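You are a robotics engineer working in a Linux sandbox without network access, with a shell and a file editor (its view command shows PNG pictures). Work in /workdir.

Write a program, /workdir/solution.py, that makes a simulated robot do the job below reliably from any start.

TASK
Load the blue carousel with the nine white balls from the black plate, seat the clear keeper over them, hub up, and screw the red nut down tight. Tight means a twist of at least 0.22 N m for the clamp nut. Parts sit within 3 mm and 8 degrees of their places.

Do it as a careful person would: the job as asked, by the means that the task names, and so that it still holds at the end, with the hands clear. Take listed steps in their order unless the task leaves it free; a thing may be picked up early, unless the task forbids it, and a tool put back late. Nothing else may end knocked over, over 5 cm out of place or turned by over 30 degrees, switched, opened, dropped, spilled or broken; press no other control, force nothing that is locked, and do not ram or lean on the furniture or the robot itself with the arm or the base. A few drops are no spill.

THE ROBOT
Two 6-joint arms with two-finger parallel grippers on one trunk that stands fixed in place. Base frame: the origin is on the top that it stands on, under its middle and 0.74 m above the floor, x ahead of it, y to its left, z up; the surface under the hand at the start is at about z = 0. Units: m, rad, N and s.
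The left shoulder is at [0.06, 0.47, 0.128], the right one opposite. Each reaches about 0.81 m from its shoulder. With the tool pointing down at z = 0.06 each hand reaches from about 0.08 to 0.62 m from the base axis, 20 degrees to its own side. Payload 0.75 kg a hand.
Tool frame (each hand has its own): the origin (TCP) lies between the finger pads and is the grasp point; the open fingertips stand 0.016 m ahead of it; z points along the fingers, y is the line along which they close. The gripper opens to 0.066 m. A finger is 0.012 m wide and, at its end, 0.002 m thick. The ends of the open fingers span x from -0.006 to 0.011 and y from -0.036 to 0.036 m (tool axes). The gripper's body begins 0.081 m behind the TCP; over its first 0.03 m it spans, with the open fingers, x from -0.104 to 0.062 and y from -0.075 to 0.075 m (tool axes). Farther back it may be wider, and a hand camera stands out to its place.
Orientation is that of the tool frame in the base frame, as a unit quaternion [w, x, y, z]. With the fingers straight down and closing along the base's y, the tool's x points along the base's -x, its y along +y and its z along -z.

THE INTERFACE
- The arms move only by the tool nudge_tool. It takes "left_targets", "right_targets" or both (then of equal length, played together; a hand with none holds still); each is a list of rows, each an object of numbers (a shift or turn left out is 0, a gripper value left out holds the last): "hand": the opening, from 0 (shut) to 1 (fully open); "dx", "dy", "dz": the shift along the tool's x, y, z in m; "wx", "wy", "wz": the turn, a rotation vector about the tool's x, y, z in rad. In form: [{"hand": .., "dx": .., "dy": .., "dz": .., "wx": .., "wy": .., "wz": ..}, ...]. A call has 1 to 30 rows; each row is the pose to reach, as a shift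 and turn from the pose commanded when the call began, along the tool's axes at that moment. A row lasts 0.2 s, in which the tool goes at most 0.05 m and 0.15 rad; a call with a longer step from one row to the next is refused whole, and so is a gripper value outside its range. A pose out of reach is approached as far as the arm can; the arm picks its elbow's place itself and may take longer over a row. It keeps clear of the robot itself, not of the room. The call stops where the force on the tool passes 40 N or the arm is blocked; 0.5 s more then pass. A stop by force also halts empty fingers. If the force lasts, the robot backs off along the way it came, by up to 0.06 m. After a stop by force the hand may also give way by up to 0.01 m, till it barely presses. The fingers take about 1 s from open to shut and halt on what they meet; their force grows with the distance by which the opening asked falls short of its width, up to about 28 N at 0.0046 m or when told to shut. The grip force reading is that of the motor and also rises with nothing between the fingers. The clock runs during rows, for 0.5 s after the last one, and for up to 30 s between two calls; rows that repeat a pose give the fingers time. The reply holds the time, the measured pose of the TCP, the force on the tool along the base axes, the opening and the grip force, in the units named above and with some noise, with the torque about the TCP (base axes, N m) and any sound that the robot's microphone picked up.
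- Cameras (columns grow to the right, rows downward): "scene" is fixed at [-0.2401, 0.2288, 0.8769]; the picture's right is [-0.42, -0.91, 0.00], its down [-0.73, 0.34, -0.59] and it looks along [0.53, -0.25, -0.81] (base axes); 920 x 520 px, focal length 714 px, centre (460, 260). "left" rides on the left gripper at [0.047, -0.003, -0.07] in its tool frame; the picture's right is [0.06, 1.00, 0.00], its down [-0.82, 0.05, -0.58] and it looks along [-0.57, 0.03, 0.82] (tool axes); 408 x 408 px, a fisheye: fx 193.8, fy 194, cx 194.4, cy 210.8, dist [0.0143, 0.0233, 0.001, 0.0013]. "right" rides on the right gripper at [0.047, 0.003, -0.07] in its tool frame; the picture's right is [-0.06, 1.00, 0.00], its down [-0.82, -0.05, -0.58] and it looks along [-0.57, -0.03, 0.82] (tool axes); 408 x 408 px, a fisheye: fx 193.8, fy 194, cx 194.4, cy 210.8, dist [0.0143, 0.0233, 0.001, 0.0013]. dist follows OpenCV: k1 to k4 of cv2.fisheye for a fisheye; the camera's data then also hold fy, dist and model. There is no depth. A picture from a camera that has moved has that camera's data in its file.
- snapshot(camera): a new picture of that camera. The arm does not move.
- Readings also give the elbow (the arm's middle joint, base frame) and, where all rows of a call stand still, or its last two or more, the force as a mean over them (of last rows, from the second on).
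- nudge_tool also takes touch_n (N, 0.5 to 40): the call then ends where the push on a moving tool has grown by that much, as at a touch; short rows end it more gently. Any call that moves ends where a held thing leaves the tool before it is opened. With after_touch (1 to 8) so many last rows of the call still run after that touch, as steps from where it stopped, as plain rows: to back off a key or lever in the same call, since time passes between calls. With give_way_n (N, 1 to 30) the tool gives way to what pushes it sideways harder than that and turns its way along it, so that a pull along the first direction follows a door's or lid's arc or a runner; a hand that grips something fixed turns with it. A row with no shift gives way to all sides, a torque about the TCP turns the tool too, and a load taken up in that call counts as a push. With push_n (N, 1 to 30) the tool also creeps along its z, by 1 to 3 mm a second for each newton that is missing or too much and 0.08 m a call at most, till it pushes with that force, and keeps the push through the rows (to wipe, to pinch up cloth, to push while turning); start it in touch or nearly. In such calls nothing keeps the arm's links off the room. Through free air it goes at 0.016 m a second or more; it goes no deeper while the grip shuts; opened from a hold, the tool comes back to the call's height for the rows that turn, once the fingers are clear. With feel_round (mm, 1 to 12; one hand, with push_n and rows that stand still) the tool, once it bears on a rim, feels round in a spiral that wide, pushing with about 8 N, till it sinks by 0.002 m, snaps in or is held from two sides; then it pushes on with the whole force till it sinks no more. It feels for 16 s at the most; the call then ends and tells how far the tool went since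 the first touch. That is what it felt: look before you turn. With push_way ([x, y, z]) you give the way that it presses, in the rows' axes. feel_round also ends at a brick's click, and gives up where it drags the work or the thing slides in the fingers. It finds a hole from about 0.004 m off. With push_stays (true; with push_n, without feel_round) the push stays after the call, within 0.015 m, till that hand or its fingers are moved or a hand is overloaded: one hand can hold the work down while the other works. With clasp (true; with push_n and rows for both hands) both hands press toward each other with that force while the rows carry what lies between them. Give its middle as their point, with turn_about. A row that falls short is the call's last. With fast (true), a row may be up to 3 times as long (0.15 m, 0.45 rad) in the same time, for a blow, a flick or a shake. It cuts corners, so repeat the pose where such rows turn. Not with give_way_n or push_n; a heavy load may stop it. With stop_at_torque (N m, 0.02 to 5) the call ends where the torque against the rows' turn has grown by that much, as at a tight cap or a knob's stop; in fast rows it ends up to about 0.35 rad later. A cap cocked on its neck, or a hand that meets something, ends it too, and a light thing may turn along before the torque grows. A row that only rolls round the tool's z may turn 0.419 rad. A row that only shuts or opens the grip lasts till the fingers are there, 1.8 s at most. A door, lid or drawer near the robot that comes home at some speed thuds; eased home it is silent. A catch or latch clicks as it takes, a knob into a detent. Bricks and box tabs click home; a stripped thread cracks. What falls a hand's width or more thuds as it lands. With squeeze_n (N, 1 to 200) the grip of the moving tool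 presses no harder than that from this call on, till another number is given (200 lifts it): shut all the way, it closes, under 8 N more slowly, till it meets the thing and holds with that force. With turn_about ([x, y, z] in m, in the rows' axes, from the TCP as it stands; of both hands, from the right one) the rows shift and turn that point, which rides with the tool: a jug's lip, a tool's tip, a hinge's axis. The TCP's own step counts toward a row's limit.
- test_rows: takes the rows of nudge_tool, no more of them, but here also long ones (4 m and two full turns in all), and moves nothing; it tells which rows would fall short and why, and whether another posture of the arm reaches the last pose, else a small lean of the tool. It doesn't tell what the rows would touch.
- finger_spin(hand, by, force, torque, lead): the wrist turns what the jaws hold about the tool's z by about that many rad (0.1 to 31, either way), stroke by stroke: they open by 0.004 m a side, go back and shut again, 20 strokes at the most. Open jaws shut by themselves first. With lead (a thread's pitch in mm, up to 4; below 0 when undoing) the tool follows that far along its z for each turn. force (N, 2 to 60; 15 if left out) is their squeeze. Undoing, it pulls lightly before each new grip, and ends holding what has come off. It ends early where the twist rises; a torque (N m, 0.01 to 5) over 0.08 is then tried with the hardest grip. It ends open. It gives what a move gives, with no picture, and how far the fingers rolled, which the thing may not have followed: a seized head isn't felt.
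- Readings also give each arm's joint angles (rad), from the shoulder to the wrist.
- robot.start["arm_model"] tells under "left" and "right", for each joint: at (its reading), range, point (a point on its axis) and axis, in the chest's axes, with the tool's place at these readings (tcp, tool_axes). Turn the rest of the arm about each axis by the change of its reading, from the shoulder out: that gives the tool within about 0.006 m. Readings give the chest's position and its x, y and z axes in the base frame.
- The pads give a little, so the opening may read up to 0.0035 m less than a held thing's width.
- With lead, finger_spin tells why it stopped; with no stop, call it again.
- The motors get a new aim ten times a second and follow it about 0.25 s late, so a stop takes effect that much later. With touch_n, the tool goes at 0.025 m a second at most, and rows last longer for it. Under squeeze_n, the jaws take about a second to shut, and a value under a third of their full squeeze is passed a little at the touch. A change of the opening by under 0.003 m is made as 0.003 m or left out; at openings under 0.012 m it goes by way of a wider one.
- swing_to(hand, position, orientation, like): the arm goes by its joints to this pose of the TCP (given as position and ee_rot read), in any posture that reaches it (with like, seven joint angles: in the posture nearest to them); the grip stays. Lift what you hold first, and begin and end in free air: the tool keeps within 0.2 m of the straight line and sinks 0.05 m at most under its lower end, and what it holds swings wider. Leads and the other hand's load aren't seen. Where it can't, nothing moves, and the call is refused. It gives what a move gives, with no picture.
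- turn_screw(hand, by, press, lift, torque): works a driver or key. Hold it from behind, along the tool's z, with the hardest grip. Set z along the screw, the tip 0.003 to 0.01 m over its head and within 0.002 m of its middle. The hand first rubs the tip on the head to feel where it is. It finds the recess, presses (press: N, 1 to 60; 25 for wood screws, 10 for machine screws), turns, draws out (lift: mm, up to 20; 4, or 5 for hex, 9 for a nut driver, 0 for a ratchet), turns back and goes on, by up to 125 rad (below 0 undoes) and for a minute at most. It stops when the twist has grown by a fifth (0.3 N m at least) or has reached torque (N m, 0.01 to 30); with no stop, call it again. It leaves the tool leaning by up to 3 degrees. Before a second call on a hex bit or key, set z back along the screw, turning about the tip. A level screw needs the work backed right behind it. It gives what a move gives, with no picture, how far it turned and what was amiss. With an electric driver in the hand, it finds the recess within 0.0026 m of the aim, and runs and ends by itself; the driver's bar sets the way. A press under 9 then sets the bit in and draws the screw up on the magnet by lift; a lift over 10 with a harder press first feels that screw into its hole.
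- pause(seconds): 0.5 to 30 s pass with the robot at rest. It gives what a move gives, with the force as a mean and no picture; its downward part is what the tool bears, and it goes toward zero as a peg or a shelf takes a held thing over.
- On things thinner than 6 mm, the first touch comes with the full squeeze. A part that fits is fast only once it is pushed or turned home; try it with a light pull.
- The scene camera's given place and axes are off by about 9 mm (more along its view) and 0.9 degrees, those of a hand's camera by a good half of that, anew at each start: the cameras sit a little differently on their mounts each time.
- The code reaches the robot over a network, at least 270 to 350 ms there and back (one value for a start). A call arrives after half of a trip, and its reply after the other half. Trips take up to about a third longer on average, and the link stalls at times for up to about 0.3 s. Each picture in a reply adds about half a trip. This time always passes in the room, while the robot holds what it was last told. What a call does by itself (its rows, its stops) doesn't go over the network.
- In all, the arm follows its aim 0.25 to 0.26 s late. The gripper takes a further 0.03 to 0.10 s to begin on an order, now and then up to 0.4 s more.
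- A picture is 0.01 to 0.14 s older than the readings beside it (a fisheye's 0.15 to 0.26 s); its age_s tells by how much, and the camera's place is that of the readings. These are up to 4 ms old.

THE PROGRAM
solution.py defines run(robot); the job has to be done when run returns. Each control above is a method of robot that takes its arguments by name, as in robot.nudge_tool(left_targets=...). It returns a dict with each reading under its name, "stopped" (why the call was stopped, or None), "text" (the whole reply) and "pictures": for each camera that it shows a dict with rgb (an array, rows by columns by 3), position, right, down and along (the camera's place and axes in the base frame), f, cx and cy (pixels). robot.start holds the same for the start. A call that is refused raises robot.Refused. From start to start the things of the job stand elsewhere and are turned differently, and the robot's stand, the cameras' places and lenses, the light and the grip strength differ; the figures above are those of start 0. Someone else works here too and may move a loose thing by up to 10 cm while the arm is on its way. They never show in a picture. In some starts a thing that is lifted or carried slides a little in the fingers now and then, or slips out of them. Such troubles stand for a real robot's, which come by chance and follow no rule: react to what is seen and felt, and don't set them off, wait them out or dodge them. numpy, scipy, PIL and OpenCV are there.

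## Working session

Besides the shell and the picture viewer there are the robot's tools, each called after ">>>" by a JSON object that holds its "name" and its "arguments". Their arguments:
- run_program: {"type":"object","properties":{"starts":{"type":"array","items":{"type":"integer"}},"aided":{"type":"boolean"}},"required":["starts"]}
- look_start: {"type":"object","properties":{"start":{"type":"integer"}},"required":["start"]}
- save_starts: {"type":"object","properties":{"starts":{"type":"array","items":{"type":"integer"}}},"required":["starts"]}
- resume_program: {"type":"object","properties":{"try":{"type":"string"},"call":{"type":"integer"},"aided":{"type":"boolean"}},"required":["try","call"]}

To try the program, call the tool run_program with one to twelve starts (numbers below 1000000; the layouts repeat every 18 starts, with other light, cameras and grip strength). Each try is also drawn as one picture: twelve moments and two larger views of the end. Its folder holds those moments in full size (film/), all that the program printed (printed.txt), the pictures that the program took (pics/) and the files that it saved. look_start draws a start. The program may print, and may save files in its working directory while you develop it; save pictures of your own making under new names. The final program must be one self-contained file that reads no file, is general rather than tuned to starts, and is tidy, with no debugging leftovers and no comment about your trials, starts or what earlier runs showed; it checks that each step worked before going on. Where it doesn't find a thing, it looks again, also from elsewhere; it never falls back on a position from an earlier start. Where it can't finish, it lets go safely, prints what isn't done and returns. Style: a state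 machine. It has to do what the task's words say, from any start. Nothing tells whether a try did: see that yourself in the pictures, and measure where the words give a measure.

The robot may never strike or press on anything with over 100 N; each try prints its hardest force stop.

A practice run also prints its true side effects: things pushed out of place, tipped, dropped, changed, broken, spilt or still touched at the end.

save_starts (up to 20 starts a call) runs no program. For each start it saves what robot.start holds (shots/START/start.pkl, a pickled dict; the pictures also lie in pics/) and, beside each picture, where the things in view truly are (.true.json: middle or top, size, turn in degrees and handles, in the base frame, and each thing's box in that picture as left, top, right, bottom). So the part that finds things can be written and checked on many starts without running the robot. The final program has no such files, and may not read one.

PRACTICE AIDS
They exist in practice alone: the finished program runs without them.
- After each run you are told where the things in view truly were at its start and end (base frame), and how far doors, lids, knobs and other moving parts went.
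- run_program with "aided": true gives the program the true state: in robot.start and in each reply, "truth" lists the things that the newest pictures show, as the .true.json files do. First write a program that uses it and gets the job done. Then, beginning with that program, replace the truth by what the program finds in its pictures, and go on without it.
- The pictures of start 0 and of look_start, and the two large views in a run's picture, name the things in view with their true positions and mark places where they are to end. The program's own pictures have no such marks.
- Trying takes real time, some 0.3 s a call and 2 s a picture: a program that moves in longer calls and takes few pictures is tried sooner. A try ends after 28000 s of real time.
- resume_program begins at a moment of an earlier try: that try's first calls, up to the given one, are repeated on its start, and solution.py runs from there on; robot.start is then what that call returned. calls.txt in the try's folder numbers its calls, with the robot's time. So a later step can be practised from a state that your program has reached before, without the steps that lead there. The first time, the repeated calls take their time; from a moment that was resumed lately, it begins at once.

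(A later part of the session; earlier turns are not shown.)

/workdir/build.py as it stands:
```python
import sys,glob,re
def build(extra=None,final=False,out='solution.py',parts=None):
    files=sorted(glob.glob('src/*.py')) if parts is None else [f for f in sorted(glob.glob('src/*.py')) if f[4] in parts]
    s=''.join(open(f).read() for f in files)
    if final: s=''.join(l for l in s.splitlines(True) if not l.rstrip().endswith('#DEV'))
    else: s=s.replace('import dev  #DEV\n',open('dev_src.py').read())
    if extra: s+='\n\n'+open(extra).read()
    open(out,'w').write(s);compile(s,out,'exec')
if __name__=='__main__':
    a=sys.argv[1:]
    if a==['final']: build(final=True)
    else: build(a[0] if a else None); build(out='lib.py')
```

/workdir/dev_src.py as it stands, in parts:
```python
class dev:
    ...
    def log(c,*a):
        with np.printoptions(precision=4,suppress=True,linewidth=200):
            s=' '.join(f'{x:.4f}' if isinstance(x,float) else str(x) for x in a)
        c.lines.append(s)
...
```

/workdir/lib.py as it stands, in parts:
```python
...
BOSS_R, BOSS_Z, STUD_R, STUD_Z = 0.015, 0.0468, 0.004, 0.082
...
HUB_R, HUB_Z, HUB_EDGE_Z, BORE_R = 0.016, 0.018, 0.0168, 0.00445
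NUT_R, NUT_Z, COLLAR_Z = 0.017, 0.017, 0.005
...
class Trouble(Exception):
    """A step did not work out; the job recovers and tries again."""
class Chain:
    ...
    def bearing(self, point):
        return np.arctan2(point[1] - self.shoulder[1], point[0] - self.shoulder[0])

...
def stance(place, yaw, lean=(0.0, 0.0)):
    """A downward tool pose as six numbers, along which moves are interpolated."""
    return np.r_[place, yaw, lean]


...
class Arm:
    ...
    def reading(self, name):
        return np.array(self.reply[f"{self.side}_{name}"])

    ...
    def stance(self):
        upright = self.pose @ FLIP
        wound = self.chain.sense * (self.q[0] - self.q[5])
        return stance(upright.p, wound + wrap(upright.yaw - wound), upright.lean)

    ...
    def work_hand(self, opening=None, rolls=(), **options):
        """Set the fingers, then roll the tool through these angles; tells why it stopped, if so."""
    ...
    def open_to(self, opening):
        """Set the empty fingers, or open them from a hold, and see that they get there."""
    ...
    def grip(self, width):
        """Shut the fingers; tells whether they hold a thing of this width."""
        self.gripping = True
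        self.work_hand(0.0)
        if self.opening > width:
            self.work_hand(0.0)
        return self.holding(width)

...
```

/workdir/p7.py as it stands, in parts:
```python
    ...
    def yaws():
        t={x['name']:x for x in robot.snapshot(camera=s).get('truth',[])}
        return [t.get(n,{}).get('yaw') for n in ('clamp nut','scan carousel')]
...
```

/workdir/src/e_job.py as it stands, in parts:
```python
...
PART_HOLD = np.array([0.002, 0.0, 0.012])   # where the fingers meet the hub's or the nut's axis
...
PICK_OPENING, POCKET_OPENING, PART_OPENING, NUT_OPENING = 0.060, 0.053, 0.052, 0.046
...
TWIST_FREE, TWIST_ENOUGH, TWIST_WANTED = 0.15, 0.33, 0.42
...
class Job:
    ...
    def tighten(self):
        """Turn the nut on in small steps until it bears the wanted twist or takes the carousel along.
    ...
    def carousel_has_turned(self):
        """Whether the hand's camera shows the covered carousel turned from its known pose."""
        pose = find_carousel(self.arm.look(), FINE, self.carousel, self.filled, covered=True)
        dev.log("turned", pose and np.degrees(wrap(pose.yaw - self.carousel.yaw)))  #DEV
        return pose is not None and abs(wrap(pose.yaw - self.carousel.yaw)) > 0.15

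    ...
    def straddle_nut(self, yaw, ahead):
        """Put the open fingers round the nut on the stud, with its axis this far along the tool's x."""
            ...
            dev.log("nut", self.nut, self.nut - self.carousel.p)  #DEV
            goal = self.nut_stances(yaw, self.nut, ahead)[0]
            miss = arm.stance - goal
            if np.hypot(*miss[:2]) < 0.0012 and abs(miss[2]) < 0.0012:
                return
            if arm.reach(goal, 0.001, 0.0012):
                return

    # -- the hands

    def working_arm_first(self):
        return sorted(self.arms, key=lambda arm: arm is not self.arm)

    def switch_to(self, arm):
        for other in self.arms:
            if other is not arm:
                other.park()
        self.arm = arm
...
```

```bash
cd /workdir && grep -n "robot.start" solution.py; head -5 runs/022_start107/calls.txt; wc -l runs/022_start107/calls.txt; diff runs/022_start107/solution.py final_027.py | head -80; ls runs/022_start107; grep -n "twist\|yaws" runs/022_start*/log.txt | cut -c1-120 | head -150
```

```text
696:        self.robot, self.side, self.reply = robot, side, robot.start
697:        self.chain = Chain(robot.start, side)
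702:        self.take(robot.start)
703:        picture = robot.start["pictures"][side]
1024:        self.scene_balance = colour_balance(robot.start["pictures"]["scene"])
1 0.3 s snapshot
2 2.4 s swing_to
3 7.1 s nudge_tool
4 8.2 s swing_to
5 12.5 s nudge_tool
217 runs/022_start107/calls.txt
15,68d14
< class dev:
<     import pickle as _pk, os as _os
<     lines=[];data=[];shown=[];last=None;views=0;keep=True
<     @classmethod
<     def log(c,*a):
<         with np.printoptions(precision=4,suppress=True,linewidth=200):
<             s=' '.join(f'{x:.4f}' if isinstance(x,float) else str(x) for x in a)
<         c.lines.append(s)
<     @classmethod
<     def note(c,**k): c.data.append(k)
<     @classmethod
<     def show(c,view,pose,outline,text):
<         rows=outline(pose.inverse()@view.pose.p);px=view.pixels(pose@rows[:,:3])
<         if not hasattr(view,'marks'): view.marks=[]
<         if not text.startswith('ball'): c.log('      fit',text)
<         view.marks.append((px[view.sees(px)].astype(np.float32),text))
<     @classmethod
<     def view(c,view,picture,name,**k):
<         if not hasattr(view,'marks'): view.marks=[]
<         view.number=c.views;c.views+=1
<         pic=dict(picture);pic['rgb']=cv2.imencode('.png',pic['rgb'])[1]
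<         c.data.append(dict(kind='view',n=view.number,name=name,pic=pic,pose=(view.pose.p,view.pose.R),marks=view.marks,usable=cv2.imencode('.png',view.usable.astype(np.uint8))[1],**k))
<         c.log('   view',view.number,name)
<     ncall=0
<     @classmethod
<     def call(c,arm,control,arguments):
<         r=arm.reply
<         a={k:(len(v) if k.endswith('targets') else v) for k,v in arguments.items() if k not in ('position','orientation','like','hand')}
<         c.log(f"  #{c.ncall} t={r['time_s']} {arm.side[0]} {control}",a,'at',arm.stance,'w',arm.opening,'g',arm.reading('grasp_force'),'q3',round(arm.q[2],2),'F',arm.reading('contact_force'),'Tz',arm.reading('wrist_torque')[2],'STOP '+str(r['stopped']) if r['stopped'] else '',{k:v for k,v in r.items() if not k.startswith(('left','right','chest','time_s','text','stopped','pictures','truth'))} or '')
<         if control!='swing_to' and (control!='nudge_tool' or len(a)>1 or r['stopped']): c.log('     text:',' | '.join(l for l in r['text'].splitlines() if not l.startswith(('left_','right_','chest','time_s'))))
<         if 'truth' in r:
<             for t in r['truth']:
<                 if t['name']!='sample ball':
<                     v=(t['centre'],t['yaw'],t['tilt']);o=c.truth.get(t['name'])
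<                     if o is None or np.abs(np.subtract(o[0],v[0])).max()>0.0015 or abs(o[2]-v[2])>1: c.log('     TRUTH',t['name'],v);c.truth[t['name']]=v
<     truth={}
<     @classmethod
<     def yaws(c,robot,arm):
<         t={x['name']:x for x in robot.snapshot(camera=arm.side).get('truth',[])}
<         c.log('yaws',*[t.get(n,{}).get('yaw') for n in ('clamp nut','scan carousel')])
<     @classmethod
<     def guard(c,f,robot):
<         for name in ('nudge_tool','snapshot','swing_to','pause','test_rows'):
<             def wrapped(_f=getattr(robot,name),**k):
<                 c.ncall+=1;return _f(**k)
<             try: setattr(robot,name,wrapped)
<             except Exception as e: c.log('nowrap',e)
<         try: f()
<         except Exception:
<             import traceback;c.log(traceback.format_exc());print(traceback.format_exc()[-700:])
<         finally: c.save()
<     @classmethod
<     def save(c):
<         open('log.txt','w').write('\n'.join(c.lines)+'\n');c._pk.dump(c.data,open('log.pkl','wb'))
503d448
<         dev.show(view, pose, outline_at(pose), f"{'covered' if covered else 'carousel'} {share:.2f} {hits} {pose.p[2]:.4f}")  #DEV
529d473
<         dev.show(view, pose, keeper_outline, f"keeper {share:.2f} {hits} {pose.p[2]:.4f}")  #DEV
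546d489
<         dev.show(view, pose, nut_outline, f"nut {share:.2f} {hits}")  #DEV
559d501
<     dev.show(view, pose, ball_outline, f"ball {share:.2f} {hits} {white:.2f} {pose.p[2]:.4f}")  #DEV
577d518
<     dev.show(view, pose or expected, outline, f"again {share:.2f}")  #DEV
640d580
<     dev.show(view, fingers, outline, f"fingers {share:.2f}")  #DEV
808d747
<         dev.view(view, self.picture, self.side, balance=self.balance, tool=(self.pose.p, self.pose.R), opening=self.opening, q=self.q, offsets=self.offsets)  #DEV
856d794
<         dev.call(self, control, arguments)  #DEV
945d882
<         dev.note(kind="lag", side=self.side, path=path, drive=drive, aim=aims[-1], q=self.q, lags=self.lags.copy(), load=self.load(self.q))  #DEV
948d884
<         dev.log("   off", 1000 * (self.stance - stances[-1]))  #DEV
1013d948
<         dev.log("   torques", np.array(torques))  #DEV
1039d973
<         dev.log("calibration", np.degrees(x[:6]), 1000 * x[6:9], np.degrees(x[9:12]), "norm", np.linalg.norm(x / spread), "misfit", 1000 * np.linalg.norm(disagreement(x), axis=1).max())  #DEV
1059c993
calls.txt
film
film.png
log.pkl
log.txt
pics
printed.txt
solution.py
runs/022_start107/log.txt:548:yaws 126.0000 -89.0000
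runs/022_start107/log.txt:551:twist 0.3768 -0.1779 33.1
runs/022_start107/log.txt:552:yaws 122.0000 -89.0000
runs/022_start109/log.txt:516:yaws -158.0000 -92.0000
runs/022_start109/log.txt:519:twist 0.1751 1.7463 20.9
runs/022_start109/log.txt:520:yaws -162.0000 -92.0000
runs/022_start109/log.txt:523:twist 0.1827 1.8461 21.2
runs/022_start109/log.txt:524:yaws -166.0000 -92.0000
runs/022_start109/log.txt:527:twist 0.1576 1.9436 21.0
runs/022_start109/log.txt:528:yaws -167.0000 -92.0000
runs/022_start109/log.txt:531:twist 0.1304 2.0459 20.7
runs/022_start109/log.txt:532:yaws -167.0000 -92.0000
runs/022_start109/log.txt:538:twist 0.1074 2.1543 21.2
runs/022_start109/log.txt:539:yaws -167.0000 -92.0000
runs/022_start109/log.txt:545:twist 0.2873 2.2329 20.4
runs/022_start109/log.txt:546:yaws -168.0000 -92.0000
runs/022_start109/log.txt:549:twist 0.3454 2.3136 21.0
runs/022_start109/log.txt:550:yaws -171.0000 -92.0000
runs/022_start109/log.txt:553:twist 0.3727 2.3622 21.4
runs/022_start109/log.txt:554:yaws -173.0000 -92.0000
runs/022_start124/log.txt:519:yaws 104.0000 -88.0000
runs/022_start124/log.txt:522:twist 0.2230 0.9908 22.2
runs/022_start124/log.txt:523:yaws 101.0000 -88.0000
runs/022_start124/log.txt:526:twist 0.2661 0.8940 21.6
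runs/022_start124/log.txt:527:yaws 97.0000 -88.0000
runs/022_start124/log.txt:530:twist 0.3533 0.8027 22.0
runs/022_start124/log.txt:531:yaws 94.0000 -88.0000
runs/022_start124/log.txt:534:twist 0.3887 0.7557 22.4
runs/022_start124/log.txt:535:yaws 92.0000 -88.0000
runs/022_start216/log.txt:511:yaws -130.0000 -86.0000
runs/022_start216/log.txt:514:twist 0.2100 1.8319 21.8
runs/022_start216/log.txt:515:yaws -135.0000 -86.0000
runs/022_start216/log.txt:518:twist 0.3269 1.9167 21.9
runs/022_start216/log.txt:519:yaws -140.0000 -86.0000
runs/022_start216/log.txt:522:twist 0.3468 1.9691 22.5
runs/022_start216/log.txt:523:yaws -143.0000 -86.0000
runs/022_start216/log.txt:526:twist 0.3614 2.0207 22.3
runs/022_start216/log.txt:527:yaws -144.0000 -87.0000
runs/022_start216/log.txt:530:twist 0.3207 2.0742 21.5
runs/022_start216/log.txt:531:yaws -145.0000 -87.0000
runs/022_start216/log.txt:534:twist 0.2878 2.1214 21.8
runs/022_start216/log.txt:535:yaws -146.0000 -87.0000
runs/022_start216/log.txt:538:twist 0.2177 2.2085 21.7
runs/022_start216/log.txt:539:yaws -146.0000 -87.0000
runs/022_start216/log.txt:545:twist 0.2021 2.3102 21.7
runs/022_start216/log.txt:546:yaws -147.0000 -87.0000
runs/022_start216/log.txt:552:twist 0.0509 2.4266 21.8
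runs/022_start216/log.txt:553:yaws -147.0000 -87.0000
runs/022_start216/log.txt:559:twist 0.2158 2.5105 21.9
runs/022_start216/log.txt:560:yaws -147.0000 -87.0000
runs/022_start216/log.txt:566:twist 0.3371 2.6003 21.9
runs/022_start216/log.txt:567:yaws -148.0000 -87.0000
runs/022_start216/log.txt:573:twist 0.3277 2.6999 21.8
runs/022_start216/log.txt:574:yaws -149.0000 -87.0000
runs/022_start4218/log.txt:498:yaws -140.0000 -90.0000
runs/022_start4218/log.txt:501:twist 0.2120 1.7803 32.8
runs/022_start4218/log.txt:502:yaws -144.0000 -90.0000
runs/022_start4218/log.txt:505:twist 0.1927 1.8789 32.9
runs/022_start4218/log.txt:506:yaws -149.0000 -90.0000
runs/022_start4218/log.txt:509:twist 0.2828 1.9703 33.1
runs/022_start4218/log.txt:510:yaws -153.0000 -90.0000
runs/022_start4218/log.txt:513:twist 0.3973 2.0510 33.5
runs/022_start4218/log.txt:514:yaws -157.0000 -90.0000
runs/022_start45/log.txt:502:yaws 146.0000 -92.0000
runs/022_start45/log.txt:505:twist 0.3031 1.7475 32.8
runs/022_start45/log.txt:506:yaws 141.0000 -92.0000
runs/022_start45/log.txt:509:twist 0.3605 1.8054 32.9
runs/022_start45/log.txt:510:yaws 138.0000 -92.0000
runs/022_start45/log.txt:513:twist 0.3498 1.8568 32.6
runs/022_start45/log.txt:514:yaws 135.0000 -92.0000
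runs/022_start45/log.txt:517:twist 0.4494 1.9019 32.9
runs/022_start45/log.txt:518:yaws 133.0000 -92.0000
runs/022_start70220/log.txt:580:yaws 137.0000 -88.0000
runs/022_start70220/log.txt:583:twist 0.2455 -0.4079 20.7
runs/022_start70220/log.txt:584:yaws 133.0000 -88.0000
runs/022_start70220/log.txt:587:twist 0.3054 -0.3131 21.0
runs/022_start70220/log.txt:588:yaws 128.0000 -88.0000
runs/022_start70220/log.txt:591:twist 0.4019 -0.2522 20.9
runs/022_start70220/log.txt:592:yaws 125.0000 -88.0000
```

```bash
cd /workdir && cat > solution.py <<'E'
def run(robot):
    r=robot.snapshot(camera='left')
    for t in r['truth']:
        if t['name'] in('clamp nut','scan carousel'): print(t)
    print(r['left_position'],r['left_ee_rot'], list(robot.start.keys()))
E
```

```text
(no output)
```

>>> {"name": "resume_program", "arguments": {"try": "027_start407", "call": 194, "aided": true}}

```text
start 407: the program crashed; ended at 551 s after 1 calls; force stops 0; side effects: none; picture: runs/030_start407/film.png
truly, at the start (base frame, m): scan carousel middle [0.321, 0.006, 0.041], turned -89.0 degrees; sample ball middle [0.187, 0.359, 0.031], turned -108.0 degrees; sample ball middle [0.165, 0.292, 0.031], turned -108.0 degrees; sample ball middle [0.144, 0.226, 0.031], turned -108.0 degrees; sample ball middle [0.254, 0.337, 0.031], turned -108.0 degrees; sample ball middle [0.232, 0.27, 0.031], turned -108.0 degrees; sample ball middle [0.21, 0.204, 0.031], turned -108.0 degrees; sample ball middle [0.32, 0.315, 0.031], turned -108.0 degrees; sample ball middle [0.298, 0.248, 0.031], turned -108.0 degrees; sample ball middle [0.276, 0.182, 0.031], turned -108.0 degrees; ball keeper middle [0.288, -0.295, 0.009], turned -52.0 degrees; clamp nut middle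 [0.47, -0.087, 0.009], turned 160.0 degrees; pocket plate middle [0.232, 0.27, 0.008], turned -108.0 degrees; battery pack middle [0.308, -0.844, 0.014], turned -4.0 degrees; turntable platter middle [0.222, -0.828, 0.005], turned -90.0 degrees
truly, at the end (base frame, m): scan carousel middle [0.319, 0.009, 0.041], turned -90.0 degrees; sample ball middle [0.256, 0.044, 0.031], turned -167.0 degrees; sample ball middle [0.294, 0.076, 0.031], turned -83.0 degrees; sample ball middle [0.381, 0.045, 0.031], turned -127.0 degrees; sample ball middle [0.343, 0.076, 0.031], turned -132.0 degrees; sample ball middle [0.39, -0.004, 0.031], turned -140.0 degrees; sample ball middle [0.319, -0.064, 0.031], turned 4.0 degrees; sample ball middle [0.248, -0.005, 0.031], turned -132.0 degrees; sample ball middle [0.273, -0.047, 0.031], turned -76.0 degrees; sample ball middle [0.365, -0.046, 0.031], turned -134.0 degrees; ball keeper middle [0.319, 0.009, 0.056], turned -50.0 degrees; clamp nut middle [0.319, 0.008, 0.073], turned 169.0 degrees; pocket plate middle [0.232, 0.27, 0.008], turned -108.0 degrees; battery pack middle [0.308, -0.844, 0.014], turned -4.0 degrees; turntable platter middle [0.222, -0.828, 0.005], turned -90.0 degrees
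{'name': 'scan carousel', 'centre': [0.319, 0.009, 0.041], 'size': [0.193, 0.194, 0.082], 'yaw': -90.0, 'tilt': 0, 'foot_top_z': [0.0, 0.082]}
{'name': 'clamp nut', 'centre': [0.319, 0.008, 0.073], 'size': [0.034, 0.034, 0.017], 'yaw': 169.0, 'tilt': 0, 'foot_top_z': [0.065, 0.082]}
Traceback (most recent call last):
  File "solution.py", line 5, in run
    print(r['left_position'],r['left_ee_rot'], list(robot.start.keys()))
          ~^^^^^^^^^^^^^^^^^
KeyError: 'left_position'
```

```bash
cd /workdir && cat > undo_probe.py <<'E'
import numpy as np
from scipy.spatial.transform import Rotation as Rot
def R_of(q): return Rot.from_quat([q[1],q[2],q[3],q[0]]).as_matrix()
def run(robot):
    s='left'
    def truth():
        t={x['name']:x for x in robot.snapshot(camera=s).get('truth',[])}
        return t
    go=lambda rows: robot.nudge_tool(**{s+'_targets':rows})
    r=go([{'wz':-0.3},{'wz':-0.6},{'wz':-0.6}])
    t=truth();c=np.array(t['clamp nut']['centre'])
    R=R_of(r[s+'_ee_rot']);R0=R_of([-0.008,-0.523,0.852,0.0])
    goal=np.array([0.3186,0.0089,0.0848])+np.r_[c[:2]-[0.319,0.0085],0]+0.002*(R0[:,0]-R[:,0])
    for k in range(5):
        e=goal-r[s+'_position']
        print('err',e.round(4))
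        if np.linalg.norm(e)<0.0009: break
        d=R_of(r[s+'_ee_rot']).T@e
        r=go([dict(zip(('dx','dy','dz'),map(float,d)))]*2)
    def show(r,tag):
        X=[robot.pause(seconds=0.5) for _ in range(10)]
        T=np.mean([x[s+'_wrist_torque'] for x in X],0);F=np.mean([x[s+'_contact_force'] for x in X],0)
        t=truth()
        print(tag,'q',r[s+'_joint angles'][6],'Tz %.2f'%T[2],'F',F.round(1),r[s+'_position'],r[s+'_gripper_width'],t['clamp nut']['yaw'],t['scan carousel']['yaw'],t['clamp nut']['centre'])
    show(go([{'hand':0}]),s)
    for k in range(12): show(go([{"wz":-0.025},{"wz":-0.05}]),k)
    go([{'hand':0.7}])
E
cp undo_probe.py solution.py
```

```text
(no output)
```

>>> {"name": "resume_program", "arguments": {"try": "027_start407", "call": 259, "aided": true}}

```text
start 407: the program ran to its end; ended at 835 s after 164 calls; force stops 0; side effects: none; picture: runs/031_start407/film.png
truly, at the start (base frame, m): scan carousel middle [0.321, 0.006, 0.041], turned -89.0 degrees; sample ball middle [0.187, 0.359, 0.031], turned -108.0 degrees; sample ball middle [0.165, 0.292, 0.031], turned -108.0 degrees; sample ball middle [0.144, 0.226, 0.031], turned -108.0 degrees; sample ball middle [0.254, 0.337, 0.031], turned -108.0 degrees; sample ball middle [0.232, 0.27, 0.031], turned -108.0 degrees; sample ball middle [0.21, 0.204, 0.031], turned -108.0 degrees; sample ball middle [0.32, 0.315, 0.031], turned -108.0 degrees; sample ball middle [0.298, 0.248, 0.031], turned -108.0 degrees; sample ball middle [0.276, 0.182, 0.031], turned -108.0 degrees; ball keeper middle [0.288, -0.295, 0.009], turned -52.0 degrees; clamp nut middle [0.47, -0.087, 0.009], turned 160.0 degrees; pocket plate middle [0.232, 0.27, 0.008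], turned -108.0 degrees; battery pack middle [0.308, -0.844, 0.014], turned -4.0 degrees; turntable platter middle [0.222, -0.828, 0.005], turned -90.0 degrees
truly, at the end (base frame, m): scan carousel middle [0.317, 0.011, 0.041], turned -91.0 degrees; sample ball middle [0.255, 0.048, 0.031], turned -168.0 degrees; sample ball middle [0.293, 0.079, 0.031], turned -84.0 degrees; sample ball middle [0.38, 0.046, 0.031], turned -128.0 degrees; sample ball middle [0.343, 0.078, 0.031], turned -134.0 degrees; sample ball middle [0.387, -0.003, 0.031], turned -141.0 degrees; sample ball middle [0.316, -0.061, 0.031], turned 3.0 degrees; sample ball middle [0.246, -0.001, 0.031], turned -134.0 degrees; sample ball middle [0.27, -0.044, 0.031], turned -77.0 degrees; sample ball middle [0.362, -0.045, 0.031], turned -135.0 degrees; ball keeper middle [0.317, 0.012, 0.056], turned -51.0 degrees; clamp nut middle [0.317, 0.011, 0.073], turned 172.0 degrees; pocket plate middle [0.232, 0.27, 0.008], turned -108.0 degrees; battery pack middle [0.308, -0.844, 0.014], turned -4.0 degrees; turntable platter middle [0.222, -0.828, 0.005], turned -90.0 degrees
err [-0.0022  0.0005  0.0007]
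err [-0.0006 -0.      0.0023]
err [-0.0001 -0.      0.0022]
err [ 0.0006 -0.0002  0.0022]
err [ 0.001  -0.0006  0.0008]
left q 1.62 Tz 0.04 F [ 1.2 -2.8  0.2] [0.3165, 0.0094, 0.0877] 0.0321 142.0 -91.0 [0.317, 0.011, 0.073]
0 q 1.637 Tz -0.12 F [-4.5  8.6 -1.4] [0.3165, 0.0094, 0.0878] 0.0321 143.0 -91.0 [0.317, 0.011, 0.073]
1 q 1.674 Tz -0.19 F [-1.   2.6  0. ] [0.3164, 0.0094, 0.0879] 0.0321 145.0 -91.0 [0.317, 0.011, 0.073]
2 q 1.721 Tz -0.20 F [ 2.8 -3.9 -0.3] [0.3165, 0.0095, 0.0879] 0.0321 147.0 -91.0 [0.317, 0.011, 0.073]
3 q 1.777 Tz -0.16 F [ 1.2 -1.6 -0.6] [0.3162, 0.0097, 0.088] 0.0321 149.0 -91.0 [0.317, 0.011, 0.073]
4 q 1.826 Tz -0.17 F [ 3.6 -5.8  0.4] [0.3162, 0.0098, 0.088] 0.0321 152.0 -91.0 [0.317, 0.011, 0.073]
5 q 1.874 Tz -0.14 F [-1.4  2.4 -0.9] [0.3161, 0.0098, 0.088] 0.0321 154.0 -91.0 [0.317, 0.011, 0.073]
6 q 1.93 Tz -0.13 F [ 5.4 -8.8  0.5] [0.3161, 0.0098, 0.0881] 0.0321 157.0 -91.0 [0.317, 0.011, 0.073]
7 q 1.99 Tz -0.11 F [-1.5  2.8 -0. ] [0.316, 0.0099, 0.0881] 0.0321 160.0 -91.0 [0.317, 0.011, 0.073]
8 q 2.037 Tz -0.09 F [ 0.2 -0.8 -0. ] [0.316, 0.0099, 0.0881] 0.0321 163.0 -91.0 [0.317, 0.011, 0.073]
9 q 2.093 Tz -0.08 F [-4.1  6.7 -0.5] [0.316, 0.0099, 0.0881] 0.0321 166.0 -91.0 [0.317, 0.011, 0.073]
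10 q 2.145 Tz -0.07 F [ 1.7 -2.4  0.2] [0.316, 0.0098, 0.088] 0.0321 169.0 -91.0 [0.317, 0.011, 0.073]
11 q 2.201 Tz -0.06 F [ 2.1 -3.5 -0.2] [0.316, 0.0098, 0.088] 0.0321 172.0 -91.0 [0.317, 0.011, 0.073]
```

```bash
cd /workdir && cp final_027.py solution.py; cat runs/031_start407/printed.txt
```

```text
err [-0.0022  0.0005  0.0007]
err [-0.0006 -0.      0.0023]
err [-0.0001 -0.      0.0022]
err [ 0.0006 -0.0002  0.0022]
err [ 0.001  -0.0006  0.0008]
left q 1.62 Tz 0.04 F [ 1.2 -2.8  0.2] [0.3165, 0.0094, 0.0877] 0.0321 142.0 -91.0 [0.317, 0.011, 0.073]
0 q 1.637 Tz -0.12 F [-4.5  8.6 -1.4] [0.3165, 0.0094, 0.0878] 0.0321 143.0 -91.0 [0.317, 0.011, 0.073]
1 q 1.674 Tz -0.19 F [-1.   2.6  0. ] [0.3164, 0.0094, 0.0879] 0.0321 145.0 -91.0 [0.317, 0.011, 0.073]
2 q 1.721 Tz -0.20 F [ 2.8 -3.9 -0.3] [0.3165, 0.0095, 0.0879] 0.0321 147.0 -91.0 [0.317, 0.011, 0.073]
3 q 1.777 Tz -0.16 F [ 1.2 -1.6 -0.6] [0.3162, 0.0097, 0.088] 0.0321 149.0 -91.0 [0.317, 0.011, 0.073]
4 q 1.826 Tz -0.17 F [ 3.6 -5.8  0.4] [0.3162, 0.0098, 0.088] 0.0321 152.0 -91.0 [0.317, 0.011, 0.073]
5 q 1.874 Tz -0.14 F [-1.4  2.4 -0.9] [0.3161, 0.0098, 0.088] 0.0321 154.0 -91.0 [0.317, 0.011, 0.073]
6 q 1.93 Tz -0.13 F [ 5.4 -8.8  0.5] [0.3161, 0.0098, 0.0881] 0.0321 157.0 -91.0 [0.317, 0.011, 0.073]
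7 q 1.99 Tz -0.11 F [-1.5  2.8 -0. ] [0.316, 0.0099, 0.0881] 0.0321 160.0 -91.0 [0.317, 0.011, 0.073]
8 q 2.037 Tz -0.09 F [ 0.2 -0.8 -0. ] [0.316, 0.0099, 0.0881] 0.0321 163.0 -91.0 [0.317, 0.011, 0.073]
9 q 2.093 Tz -0.08 F [-4.1  6.7 -0.5] [0.316, 0.0099, 0.0881] 0.0321 166.0 -91.0 [0.317, 0.011, 0.073]
10 q 2.145 Tz -0.07 F [ 1.7 -2.4  0.2] [0.316, 0.0098, 0.088] 0.0321 169.0 -91.0 [0.317, 0.011, 0.073]
11 q 2.201 Tz -0.06 F [ 2.1 -3.5 -0.2] [0.316, 0.0098, 0.088] 0.0321 172.0 -91.0 [0.317, 0.011, 0.073]
```

```bash
cd /workdir && md5sum solution.py && cat > more_probe.py <<'E'
import numpy as np
from scipy.spatial.transform import Rotation as Rot
def R_of(q): return Rot.from_quat([q[1],q[2],q[3],q[0]]).as_matrix()
s='left';P0=np.array([0.3186,0.0089,0.0848]);C0=np.array([0.319,0.0085]);R0=R_of([-0.008,-0.523,0.852,0.0])
def run(robot):
    def truth(): return {x['name']:x for x in robot.snapshot(camera=s).get('truth',[])}
    go=lambda rows,**k: robot.nudge_tool(**{s+'_targets':rows},**k)
    def centre(extra=0.0):
        r=go([{'hand':0.7}]*2)
        a=Rot.from_matrix(R_of(r[s+'_ee_rot']).T@R0).as_rotvec()[2]+extra
        r=go([{'wz':a*k/5} for k in range(1,6)])
        c=np.array(truth()['clamp nut']['centre'])
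        goal=P0+np.r_[c[:2]-C0,0]+0.002*(R0[:,0]-R_of(r[s+'_ee_rot'])[:,0])
        for k in range(4):
            e=goal-r[s+'_position']
            if np.linalg.norm(e)<0.0012: break
            r=go([dict(zip(('dx','dy','dz'),map(float,0.7*R_of(r[s+'_ee_rot']).T@e)))]*2)
        print('centred',(1000*(goal-r[s+'_position'])).round(1))
        return r
    def show(r,tag,n=5):
        T=np.mean([robot.pause(seconds=0.5)[s+'_wrist_torque'][2] for _ in range(n)]) if n else 0
        t=truth()
        print(tag,'q',r[s+'_joint angles'][6],'Tz %.2f'%T,r[s+'_position'],r[s+'_gripper_width'],r[s+'_grasp_force'],t['clamp nut']['yaw'],t['scan carousel']['yaw'],t['clamp nut']['centre'][:2],r['stopped'] or '')
    for rnd in range(3):
        centre(0.17*rnd);show(go([{'hand':0}]),'grip',0)
        for k in range(4): show(go([{'wz':0.033},{'wz':0.066},{'wz':0.1}]),'slow')
    for rnd in range(3):
        centre(0.17*rnd);go([{'hand':0}])
        show(go([{'wz':0.4},{'wz':0.8}]),'quick')
    centre()
    r=robot.finger_spin(hand=s,by=1.0,force=60,torque=0.4);print(r['text'][:400].replace('\n',' | '));show(r,'spin',0)
E
cp more_probe.py solution.py
```

```text
7b20b61e0cbfa3cc81a7c19bcc30a137  solution.py
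```

>>> {"name": "resume_program", "arguments": {"try": "027_start407", "call": 259, "aided": true}}

```text
start 407: the program ran to its end; ended at 848 s after 158 calls; force stops 0; side effects: none; picture: runs/032_start407/film.png
truly, at the start (base frame, m): scan carousel middle [0.321, 0.006, 0.041], turned -89.0 degrees; sample ball middle [0.187, 0.359, 0.031], turned -108.0 degrees; sample ball middle [0.165, 0.292, 0.031], turned -108.0 degrees; sample ball middle [0.144, 0.226, 0.031], turned -108.0 degrees; sample ball middle [0.254, 0.337, 0.031], turned -108.0 degrees; sample ball middle [0.232, 0.27, 0.031], turned -108.0 degrees; sample ball middle [0.21, 0.204, 0.031], turned -108.0 degrees; sample ball middle [0.32, 0.315, 0.031], turned -108.0 degrees; sample ball middle [0.298, 0.248, 0.031], turned -108.0 degrees; sample ball middle [0.276, 0.182, 0.031], turned -108.0 degrees; ball keeper middle [0.288, -0.295, 0.009], turned -52.0 degrees; clamp nut middle [0.47, -0.087, 0.009], turned 160.0 degrees; pocket plate middle [0.232, 0.27, 0.008], turned -108.0 degrees; battery pack middle [0.308, -0.844, 0.014], turned -4.0 degrees; turntable platter middle [0.222, -0.828, 0.005], turned -90.0 degrees
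truly, at the end (base frame, m): scan carousel middle [0.307, 0.02, 0.041], turned -102.0 degrees; sample ball middle [0.253, 0.068, 0.031], turned -180.0 degrees; sample ball middle [0.297, 0.091, 0.031], turned -95.0 degrees; sample ball middle [0.375, 0.042, 0.031], turned -140.0 degrees; sample ball middle [0.345, 0.081, 0.031], turned -145.0 degrees; sample ball middle [0.373, -0.007, 0.031], turned -152.0 degrees; sample ball middle [0.292, -0.051, 0.031], turned -9.0 degrees; sample ball middle [0.235, 0.023, 0.031], turned -145.0 degrees; sample ball middle [0.25, -0.024, 0.031], turned -89.0 degrees; sample ball middle [0.34, -0.044, 0.031], turned -146.0 degrees; ball keeper middle [0.307, 0.021, 0.056], turned -62.0 degrees; clamp nut middle [0.307, 0.02, 0.073], turned 124.0 degrees; pocket plate middle [0.232, 0.27, 0.008], turned -108.0 degrees; battery pack middle [0.308, -0.844, 0.014], turned -4.0 degrees; turntable platter middle [0.222, -0.828, 0.005], turned -90.0 degrees
centred [ 0.8 -0.8  3.4]
grip q 2.15 Tz 0.00 [0.3168, 0.0114, 0.0818] 0.0322 22.2 142.0 -91.0 [0.317, 0.01] 
slow q 2.098 Tz 0.29 [0.3171, 0.0119, 0.0818] 0.0324 22.0 141.0 -92.0 [0.317, 0.011] 
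slow q 1.991 Tz 0.25 [0.3178, 0.0131, 0.082] 0.0328 22.0 140.0 -92.0 [0.316, 0.011] 
slow q 1.883 Tz 0.20 [0.3178, 0.0147, 0.0822] 0.0329 21.8 139.0 -93.0 [0.315, 0.012] 
slow q 1.775 Tz 0.19 [0.3184, 0.0153, 0.0824] 0.0328 22.7 139.0 -93.0 [0.315, 0.012] 
centred [-0.6 -0.5 -0.1]
grip q 1.979 Tz 0.00 [0.3151, 0.0129, 0.0852] 0.0328 22.0 139.0 -93.0 [0.315, 0.012] 
slow q 1.916 Tz 0.25 [0.3153, 0.0129, 0.0854] 0.033 21.7 138.0 -93.0 [0.315, 0.012] 
slow q 1.81 Tz 0.18 [0.3163, 0.0133, 0.0855] 0.0331 21.8 138.0 -93.0 [0.315, 0.012] 
slow q 1.696 Tz 0.10 [0.3167, 0.0133, 0.0857] 0.0328 22.3 138.0 -93.0 [0.315, 0.012] 
slow q 1.611 Tz 0.24 [0.3168, 0.013, 0.0859] 0.0322 22.2 138.0 -93.0 [0.315, 0.012] 
centred [-0.1  0.8 -0.6]
grip q 1.815 Tz 0.00 [0.3145, 0.0116, 0.0831] 0.033 21.8 138.0 -93.0 [0.315, 0.012] 
slow q 1.749 Tz 0.21 [0.3148, 0.0118, 0.0832] 0.0328 22.2 138.0 -93.0 [0.315, 0.012] 
slow q 1.634 Tz 0.07 [0.3151, 0.0118, 0.083] 0.0322 22.1 138.0 -93.0 [0.315, 0.012] 
slow q 1.566 Tz 0.32 [0.3147, 0.0114, 0.083] 0.0321 21.6 137.0 -93.0 [0.315, 0.012] 
slow q 1.471 Tz 0.37 [0.3137, 0.0106, 0.0831] 0.0322 21.9 136.0 -93.0 [0.315, 0.012] 
centred [ 0.   0.5 -0.3]
quick q 1.37 Tz 0.00 [0.3049, 0.0084, 0.0835] 0.0302 21.1 133.0 -95.0 [0.315, 0.013] 
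centred [ 1.1 -0.2  0.8]
quick q 1.225 Tz 0.31 [0.3194, 0.0155, 0.085] 0.0331 22.4 130.0 -97.0 [0.312, 0.015] 
centred [ 0.9 -0.7  3.7]
quick q 1.038 Tz 0.16 [0.3132, 0.0149, 0.0816] 0.033 21.9 129.0 -98.0 [0.311, 0.017] 
centred [1.  0.4 0.2]
time_s: 847.4 | left_position: [0.3137, 0.017, 0.0842] | left_ee_rot: [0.0, -0.015, 1.0, 0.001] | left_contact_force: [2.7, -3.5, 0.2] | left_mean force: [2.52, -4.05, 1.27] | left_wrist_torque: [0.35, 0.1, 0.01] | left_gripper_width: 0.051 | left_grasp_force: 0.1 | left_joint angles: [1.059, 0.627, 0.0, 1.119, 0.0, 1.398, 1.089] | left_elbow: [0.1701, 0.2742, 0.3359] | right_position: [0.3551, -0.4638, 0.2265] | right
spin q 1.089 Tz 0.00 [0.3137, 0.017, 0.0842] 0.051 0.1 124.0 -102.0 [0.307, 0.02]
```

```bash
cd /workdir && cp final_027.py solution.py; cat $(ls -d runs/*_start407 | tail -1)/printed.txt | head -14
```

```text
centred [ 0.8 -0.8  3.4]
grip q 2.15 Tz 0.00 [0.3168, 0.0114, 0.0818] 0.0322 22.2 142.0 -91.0 [0.317, 0.01] 
slow q 2.098 Tz 0.29 [0.3171, 0.0119, 0.0818] 0.0324 22.0 141.0 -92.0 [0.317, 0.011] 
slow q 1.991 Tz 0.25 [0.3178, 0.0131, 0.082] 0.0328 22.0 140.0 -92.0 [0.316, 0.011] 
slow q 1.883 Tz 0.20 [0.3178, 0.0147, 0.0822] 0.0329 21.8 139.0 -93.0 [0.315, 0.012] 
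slow q 1.775 Tz 0.19 [0.3184, 0.0153, 0.0824] 0.0328 22.7 139.0 -93.0 [0.315, 0.012] 
centred [-0.6 -0.5 -0.1]
grip q 1.979 Tz 0.00 [0.3151, 0.0129, 0.0852] 0.0328 22.0 139.0 -93.0 [0.315, 0.012] 
slow q 1.916 Tz 0.25 [0.3153, 0.0129, 0.0854] 0.033 21.7 138.0 -93.0 [0.315, 0.012] 
slow q 1.81 Tz 0.18 [0.3163, 0.0133, 0.0855] 0.0331 21.8 138.0 -93.0 [0.315, 0.012] 
slow q 1.696 Tz 0.10 [0.3167, 0.0133, 0.0857] 0.0328 22.3 138.0 -93.0 [0.315, 0.012] 
slow q 1.611 Tz 0.24 [0.3168, 0.013, 0.0859] 0.0322 22.2 138.0 -93.0 [0.315, 0.012] 
centred [-0.1  0.8 -0.6]
grip q 1.815 Tz 0.00 [0.3145, 0.0116, 0.0831] 0.033 21.8 138.0 -93.0 [0.315, 0.012] 
```

```bash
cd /workdir && python3 - <<'E'
s=open('more_probe.py').read()
head=s[:s.index("    for rnd in range(3):")]
for name,rows in (('a','[0.14,0.28,0.42,0.56]'),('b','[0.28,0.56]')):
    open(f'more_{name}.py','w').write(head+f'''    for rnd in range(4):
        centre(0.0);go([{{'hand':0}}])
        show(go([{{'wz':a}} for a in {rows}]),'quick',2)
''')
E
cp more_a.py solution.py
```

```text
(no output)
```

>>> {"name": "resume_program", "arguments": {"try": "027_start407", "call": 259, "aided": true}}

```text
start 407: the program ran to its end; ended at 685 s after 42 calls; force stops 0; side effects: carousel nut is still touched; picture: runs/033_start407/film.png
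truly, at the start (base frame, m): scan carousel middle [0.321, 0.006, 0.041], turned -89.0 degrees; sample ball middle [0.187, 0.359, 0.031], turned -108.0 degrees; sample ball middle [0.165, 0.292, 0.031], turned -108.0 degrees; sample ball middle [0.144, 0.226, 0.031], turned -108.0 degrees; sample ball middle [0.254, 0.337, 0.031], turned -108.0 degrees; sample ball middle [0.232, 0.27, 0.031], turned -108.0 degrees; sample ball middle [0.21, 0.204, 0.031], turned -108.0 degrees; sample ball middle [0.32, 0.315, 0.031], turned -108.0 degrees; sample ball middle [0.298, 0.248, 0.031], turned -108.0 degrees; sample ball middle [0.276, 0.182, 0.031], turned -108.0 degrees; ball keeper middle [0.288, -0.295, 0.009], turned -52.0 degrees; clamp nut middle [0.47, -0.087, 0.009], turned 160.0 degrees; pocket plate middle [0.232, 0.27, 0.008], turned -108.0 degrees; battery pack middle [0.308, -0.844, 0.014], turned -4.0 degrees; turntable platter middle [0.222, -0.828, 0.005], turned -90.0 degrees
truly, at the end (base frame, m): scan carousel middle [0.315, 0.013, 0.041], turned -93.0 degrees; sample ball middle [0.255, 0.052, 0.031], turned -171.0 degrees; sample ball middle [0.295, 0.081, 0.031], turned -86.0 degrees; sample ball middle [0.38, 0.045, 0.031], turned -131.0 degrees; sample ball middle [0.344, 0.078, 0.031], turned -136.0 degrees; sample ball middle [0.385, -0.004, 0.031], turned -143.0 degrees; sample ball middle [0.311, -0.06, 0.031], turned 0.0 degrees; sample ball middle [0.244, 0.004, 0.031], turned -136.0 degrees; sample ball middle [0.266, -0.04, 0.031], turned -80.0 degrees; sample ball middle [0.358, -0.045, 0.031], turned -137.0 degrees; ball keeper middle [0.315, 0.013, 0.056], turned -54.0 degrees; clamp nut middle [0.315, 0.012, 0.073], turned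 138.0 degrees; pocket plate middle [0.232, 0.27, 0.008], turned -108.0 degrees; battery pack middle [0.308, -0.844, 0.014], turned -4.0 degrees; turntable platter middle [0.222, -0.828, 0.005], turned -90.0 degrees
centred [ 0.8 -0.8  3.4]
quick q 1.63 Tz 0.22 [0.3231, 0.015, 0.0817] 0.0321 21.6 141.0 -92.0 [0.316, 0.011] 
centred [ 0.2 -1.   0.1]
quick q 1.634 Tz 0.36 [0.3184, 0.0122, 0.0873] 0.0322 22.3 140.0 -92.0 [0.316, 0.011] 
centred [-0.1  0.1 -0.5]
quick q 1.628 Tz 0.30 [0.3171, 0.0115, 0.0852] 0.0322 22.0 140.0 -92.0 [0.316, 0.011] 
centred [ 0.4 -0.6 -0.9]
quick q 1.632 Tz 0.29 [0.3091, 0.007, 0.087] 0.0319 21.9 138.0 -93.0 [0.315, 0.012]
```

```bash
cd /workdir && cp more_b.py solution.py
```

```text
(no output)
```

>>> {"name": "resume_program", "arguments": {"try": "027_start407", "call": 259, "aided": true}}

```text
start 407: the program ran to its end; ended at 686 s after 44 calls; force stops 0; side effects: carousel nut is still touched; picture: runs/034_start407/film.png
truly, at the start (base frame, m): scan carousel middle [0.321, 0.006, 0.041], turned -89.0 degrees; sample ball middle [0.187, 0.359, 0.031], turned -108.0 degrees; sample ball middle [0.165, 0.292, 0.031], turned -108.0 degrees; sample ball middle [0.144, 0.226, 0.031], turned -108.0 degrees; sample ball middle [0.254, 0.337, 0.031], turned -108.0 degrees; sample ball middle [0.232, 0.27, 0.031], turned -108.0 degrees; sample ball middle [0.21, 0.204, 0.031], turned -108.0 degrees; sample ball middle [0.32, 0.315, 0.031], turned -108.0 degrees; sample ball middle [0.298, 0.248, 0.031], turned -108.0 degrees; sample ball middle [0.276, 0.182, 0.031], turned -108.0 degrees; ball keeper middle [0.288, -0.295, 0.009], turned -52.0 degrees; clamp nut middle [0.47, -0.087, 0.009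], turned 160.0 degrees; pocket plate middle [0.232, 0.27, 0.008], turned -108.0 degrees; battery pack middle [0.308, -0.844, 0.014], turned -4.0 degrees; turntable platter middle [0.222, -0.828, 0.005], turned -90.0 degrees
truly, at the end (base frame, m): scan carousel middle [0.316, 0.013, 0.041], turned -94.0 degrees; sample ball middle [0.256, 0.053, 0.031], turned -171.0 degrees; sample ball middle [0.296, 0.082, 0.031], turned -87.0 degrees; sample ball middle [0.381, 0.045, 0.031], turned -131.0 degrees; sample ball middle [0.345, 0.079, 0.031], turned -137.0 degrees; sample ball middle [0.386, -0.004, 0.031], turned -144.0 degrees; sample ball middle [0.311, -0.059, 0.031], turned 0.0 degrees; sample ball middle [0.244, 0.005, 0.031], turned -137.0 degrees; sample ball middle [0.266, -0.039, 0.031], turned -80.0 degrees; sample ball middle [0.358, -0.045, 0.031], turned -138.0 degrees; ball keeper middle [0.316, 0.014, 0.056], turned -54.0 degrees; clamp nut middle [0.316, 0.013, 0.073], turned 136.0 degrees; pocket plate middle [0.232, 0.27, 0.008], turned -108.0 degrees; battery pack middle [0.308, -0.844, 0.014], turned -4.0 degrees; turntable platter middle [0.222, -0.828, 0.005], turned -90.0 degrees
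centred [ 0.8 -0.8  3.4]
quick q 1.628 Tz 0.26 [0.3221, 0.0141, 0.0816] 0.0322 21.6 141.0 -92.0 [0.317, 0.011] 
centred [ 0.2  1.  -3.2]
quick q 1.628 Tz 0.09 [0.3097, 0.0058, 0.088] 0.0317 22.0 140.0 -92.0 [0.317, 0.011] 
centred [ 0.2 -0.9  1.5]
quick q 1.625 Tz 0.23 [0.3205, 0.0144, 0.0846] 0.0322 22.2 140.0 -92.0 [0.316, 0.012] 
centred [-0.4  0.7 -0.3]
quick q 1.627 Tz 0.27 [0.3096, 0.0081, 0.0856] 0.0319 22.3 136.0 -94.0 [0.316, 0.013]
```

```bash
cd /workdir && cp final_027.py solution.py; grep -n "def carousel_has_turned" -A14 src/e_job.py; sed -n 240,295p src/e_job.py
```

```text
345:    def carousel_has_turned(self):
346-        """Whether the hand's camera shows the covered carousel turned from its known pose."""
347-        pose = find_carousel(self.arm.look(), FINE, self.carousel, self.filled, covered=True)
348-        dev.log("turned", pose and np.degrees(wrap(pose.yaw - self.carousel.yaw)))  #DEV
349-        return pose is not None and abs(wrap(pose.yaw - self.carousel.yaw)) > 0.15
350-
351-    def view_carousel(self, look=None):
352-        """Look at the carousel from above and bring its pose and pockets up to date."""
353-        arm = self.arm
354-        nearest = [0.0, 0, TRAVEL_Z] if self.keeper_on else [0.035, 0, 0.17]
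355-        for hold in (nearest, [0.035, 0, 0.18], [0.02, 0, 0.2], [0.035, 0, 0.24]):
356-            before = self.carousel
357-            stances = holds(before.p, hold, pitches=PITCHES[1:])
358-            arm.travel(arm.best(stances, 2 * (stances[:, 3] - arm.stance[3]) ** 2)[1])
359-            view = (look or arm.look)()

    def run_down(self):
        """Turn the nut clockwise, stroke by stroke, until it resists."""
        arm = self.arm
        yaw = arm.chain.bearing(self.nut) / 3 + STROKE / 2
        arm.open_to(NUT_OPENING)
        for stroke in range(MOST_STROKES - self.strokes):
            self.strokes += 1
            if stroke % 3 == 0:
                self.straddle_nut(yaw, 0.0)
            arm.gripping = True
            stopped = arm.work_hand(0.0, np.linspace(0, STROKE, 17)[1:], stop_at_torque=0.12)
            if not arm.holding(2 * NUT_R):
                raise Trouble("the fingers lost the nut")
            if stopped:
                arm.open_to(NUT_OPENING)
                return self.tighten
            arm.gripping = False
            if arm.work_hand(NUT_OPENING, -np.linspace(0, STROKE, 9)[1:]):
                raise Trouble("the hand cannot turn back")
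        print("run_down: the nut turns without getting tight")
        return None

    def tighten(self):
        """Turn the nut on in small steps until it bears the wanted twist or takes the carousel along.

        Pads that slip on the nut catch hold again further on, so a stall alone is no reason to stop.
        """
        arm = self.arm
        self.straddle_nut(max(arm.stance[3], arm.chain.bearing(self.nut) - 1.7), PART_HOLD[0])
        if self.nut[2] > BOSS_Z + HUB_Z + 0.003:
            raise Trouble("the nut sticks before it is down")
        if not arm.grip(2 * NUT_R):
            raise Trouble("the fingers missed the nut")
        twists, stalled = [0.0], False
        dev.yaws(self.robot, arm)  #DEV
        while len(twists) <= 12 and max(twists) < TWIST_WANTED:
            roll = 0.1 if stalled else np.clip(TWIST_WANTED - twists[-1], 0.05, 0.1)
            if arm.work_hand(rolls=[roll / 3, 2 * roll / 3, roll]):
                raise Trouble("the tightening was stopped")
            twists.append(arm.twist())
            dev.log("twist", twists[-1], arm.q[5], arm.reading("grasp_force"))  #DEV
            dev.yaws(self.robot, arm)  #DEV
            stalled = len(twists) > 4 and max(twists[-3:]) < max(twists[:-3]) + 0.01
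            if stalled and (max(twists) <= TWIST_FREE or self.carousel_has_turned()):
                break
        arm.open_to(NUT_OPENING)
        if max(twists) <= TWIST_FREE:
            return self.run_down
        if max(twists) < TWIST_ENOUGH:
            raise Trouble(f"the twist only reached {max(twists):.2f} N m")
        self.tight = True
        print(f"The nut bore a twist of {max(twists):.2f} N m.")
        return self.check_nut

    # -- looking
```

```bash
cd /workdir && cp -r src src_027 && python3 - <<'E'
p='src/e_job.py';s=open(p).read()
a=s.index("    def tighten(self):");b=s.index("    # -- looking")
s=s[:a]+'''    def tighten(self):
        """Turn the nut on until it bears the wanted twist or takes the carousel along.

        Pads that slip on the nut creep off its axis, so they take a fresh grip a few times.
        """
        arm, most = self.arm, 0.0
        yaw = max(arm.stance[3], arm.chain.bearing(self.nut) - 1.7)
        for _ in range(3):
            self.straddle_nut(yaw, PART_HOLD[0])
            if self.nut[2] > BOSS_Z + HUB_Z + 0.003:
                raise Trouble("the nut sticks before it is down")
            twist, dragged = self.turn_nut_in_steps()
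            most = max(most, twist)
            if most <= TWIST_FREE:
                return self.run_down
            if most >= TWIST_WANTED or dragged:
                break
        if most < TWIST_ENOUGH:
            raise Trouble(f"the twist only reached {most:.2f} N m")
        self.tight = True
        print(f"The nut bore a twist of {most:.2f} N m.")
        return self.check_nut

'''+s[b:]
m="    # -- the hands\n"
s=s.replace(m,'''    def turn_nut_in_steps(self):
        """Turn the nut with one grip; returns the highest twist, and whether the carousel went along."""
        arm = self.arm
        if not arm.grip(2 * NUT_R):
            raise Trouble("the fingers missed the nut")
        twists, dragged = [0.0], False
        dev.yaws(self.robot, arm)  #DEV
        while len(twists) <= 7 and max(twists) < TWIST_WANTED and not dragged:
            roll = np.clip(TWIST_WANTED - twists[-1], 0.05, 0.1)
            if arm.work_hand(rolls=[roll / 3, 2 * roll / 3, roll]):
                raise Trouble("the tightening was stopped")
            twists.append(arm.twist())
            dev.log("twist", twists[-1], arm.q[5], arm.reading("grasp_force"), arm.opening)  #DEV
            dev.yaws(self.robot, arm)  #DEV
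            stalled = TWIST_FREE < twists[-1] < max(twists[:-1]) + 0.02
            dragged = stalled and self.carousel_has_turned()
        arm.open_to(NUT_OPENING)
        return max(twists), dragged

'''+m)
open(p,'w').write(s)
E
python3 build.py && cat > twl.py <<'E'
import sys,re
for d in sys.argv[1:]:
    out=[];tw=None
    for l in open(d+'/log.txt'):
        w=l.split()
        if l.startswith('STATE') and w[1] in('tighten','run_down'): out.append('\n  ['+w[1]+' '+w[2]+']')
        if l.startswith('TROUBLE'): out.append('\n  '+l.strip())
        if l.startswith('twist'): tw=w
        if l.startswith('yaws'):
            try: rel='%d/%d'%((float(w[1])-float(w[2]))%360,float(w[2]))
            except ValueError: rel='?'
            out.append(('%.2f@%s'%(float(tw[1]),rel)) if tw else '\n     grip@'+rel);g=tw and tw[3];tw=None
    print(d,'grip',g,' '.join(out))
E
```

```text
(no output)
```

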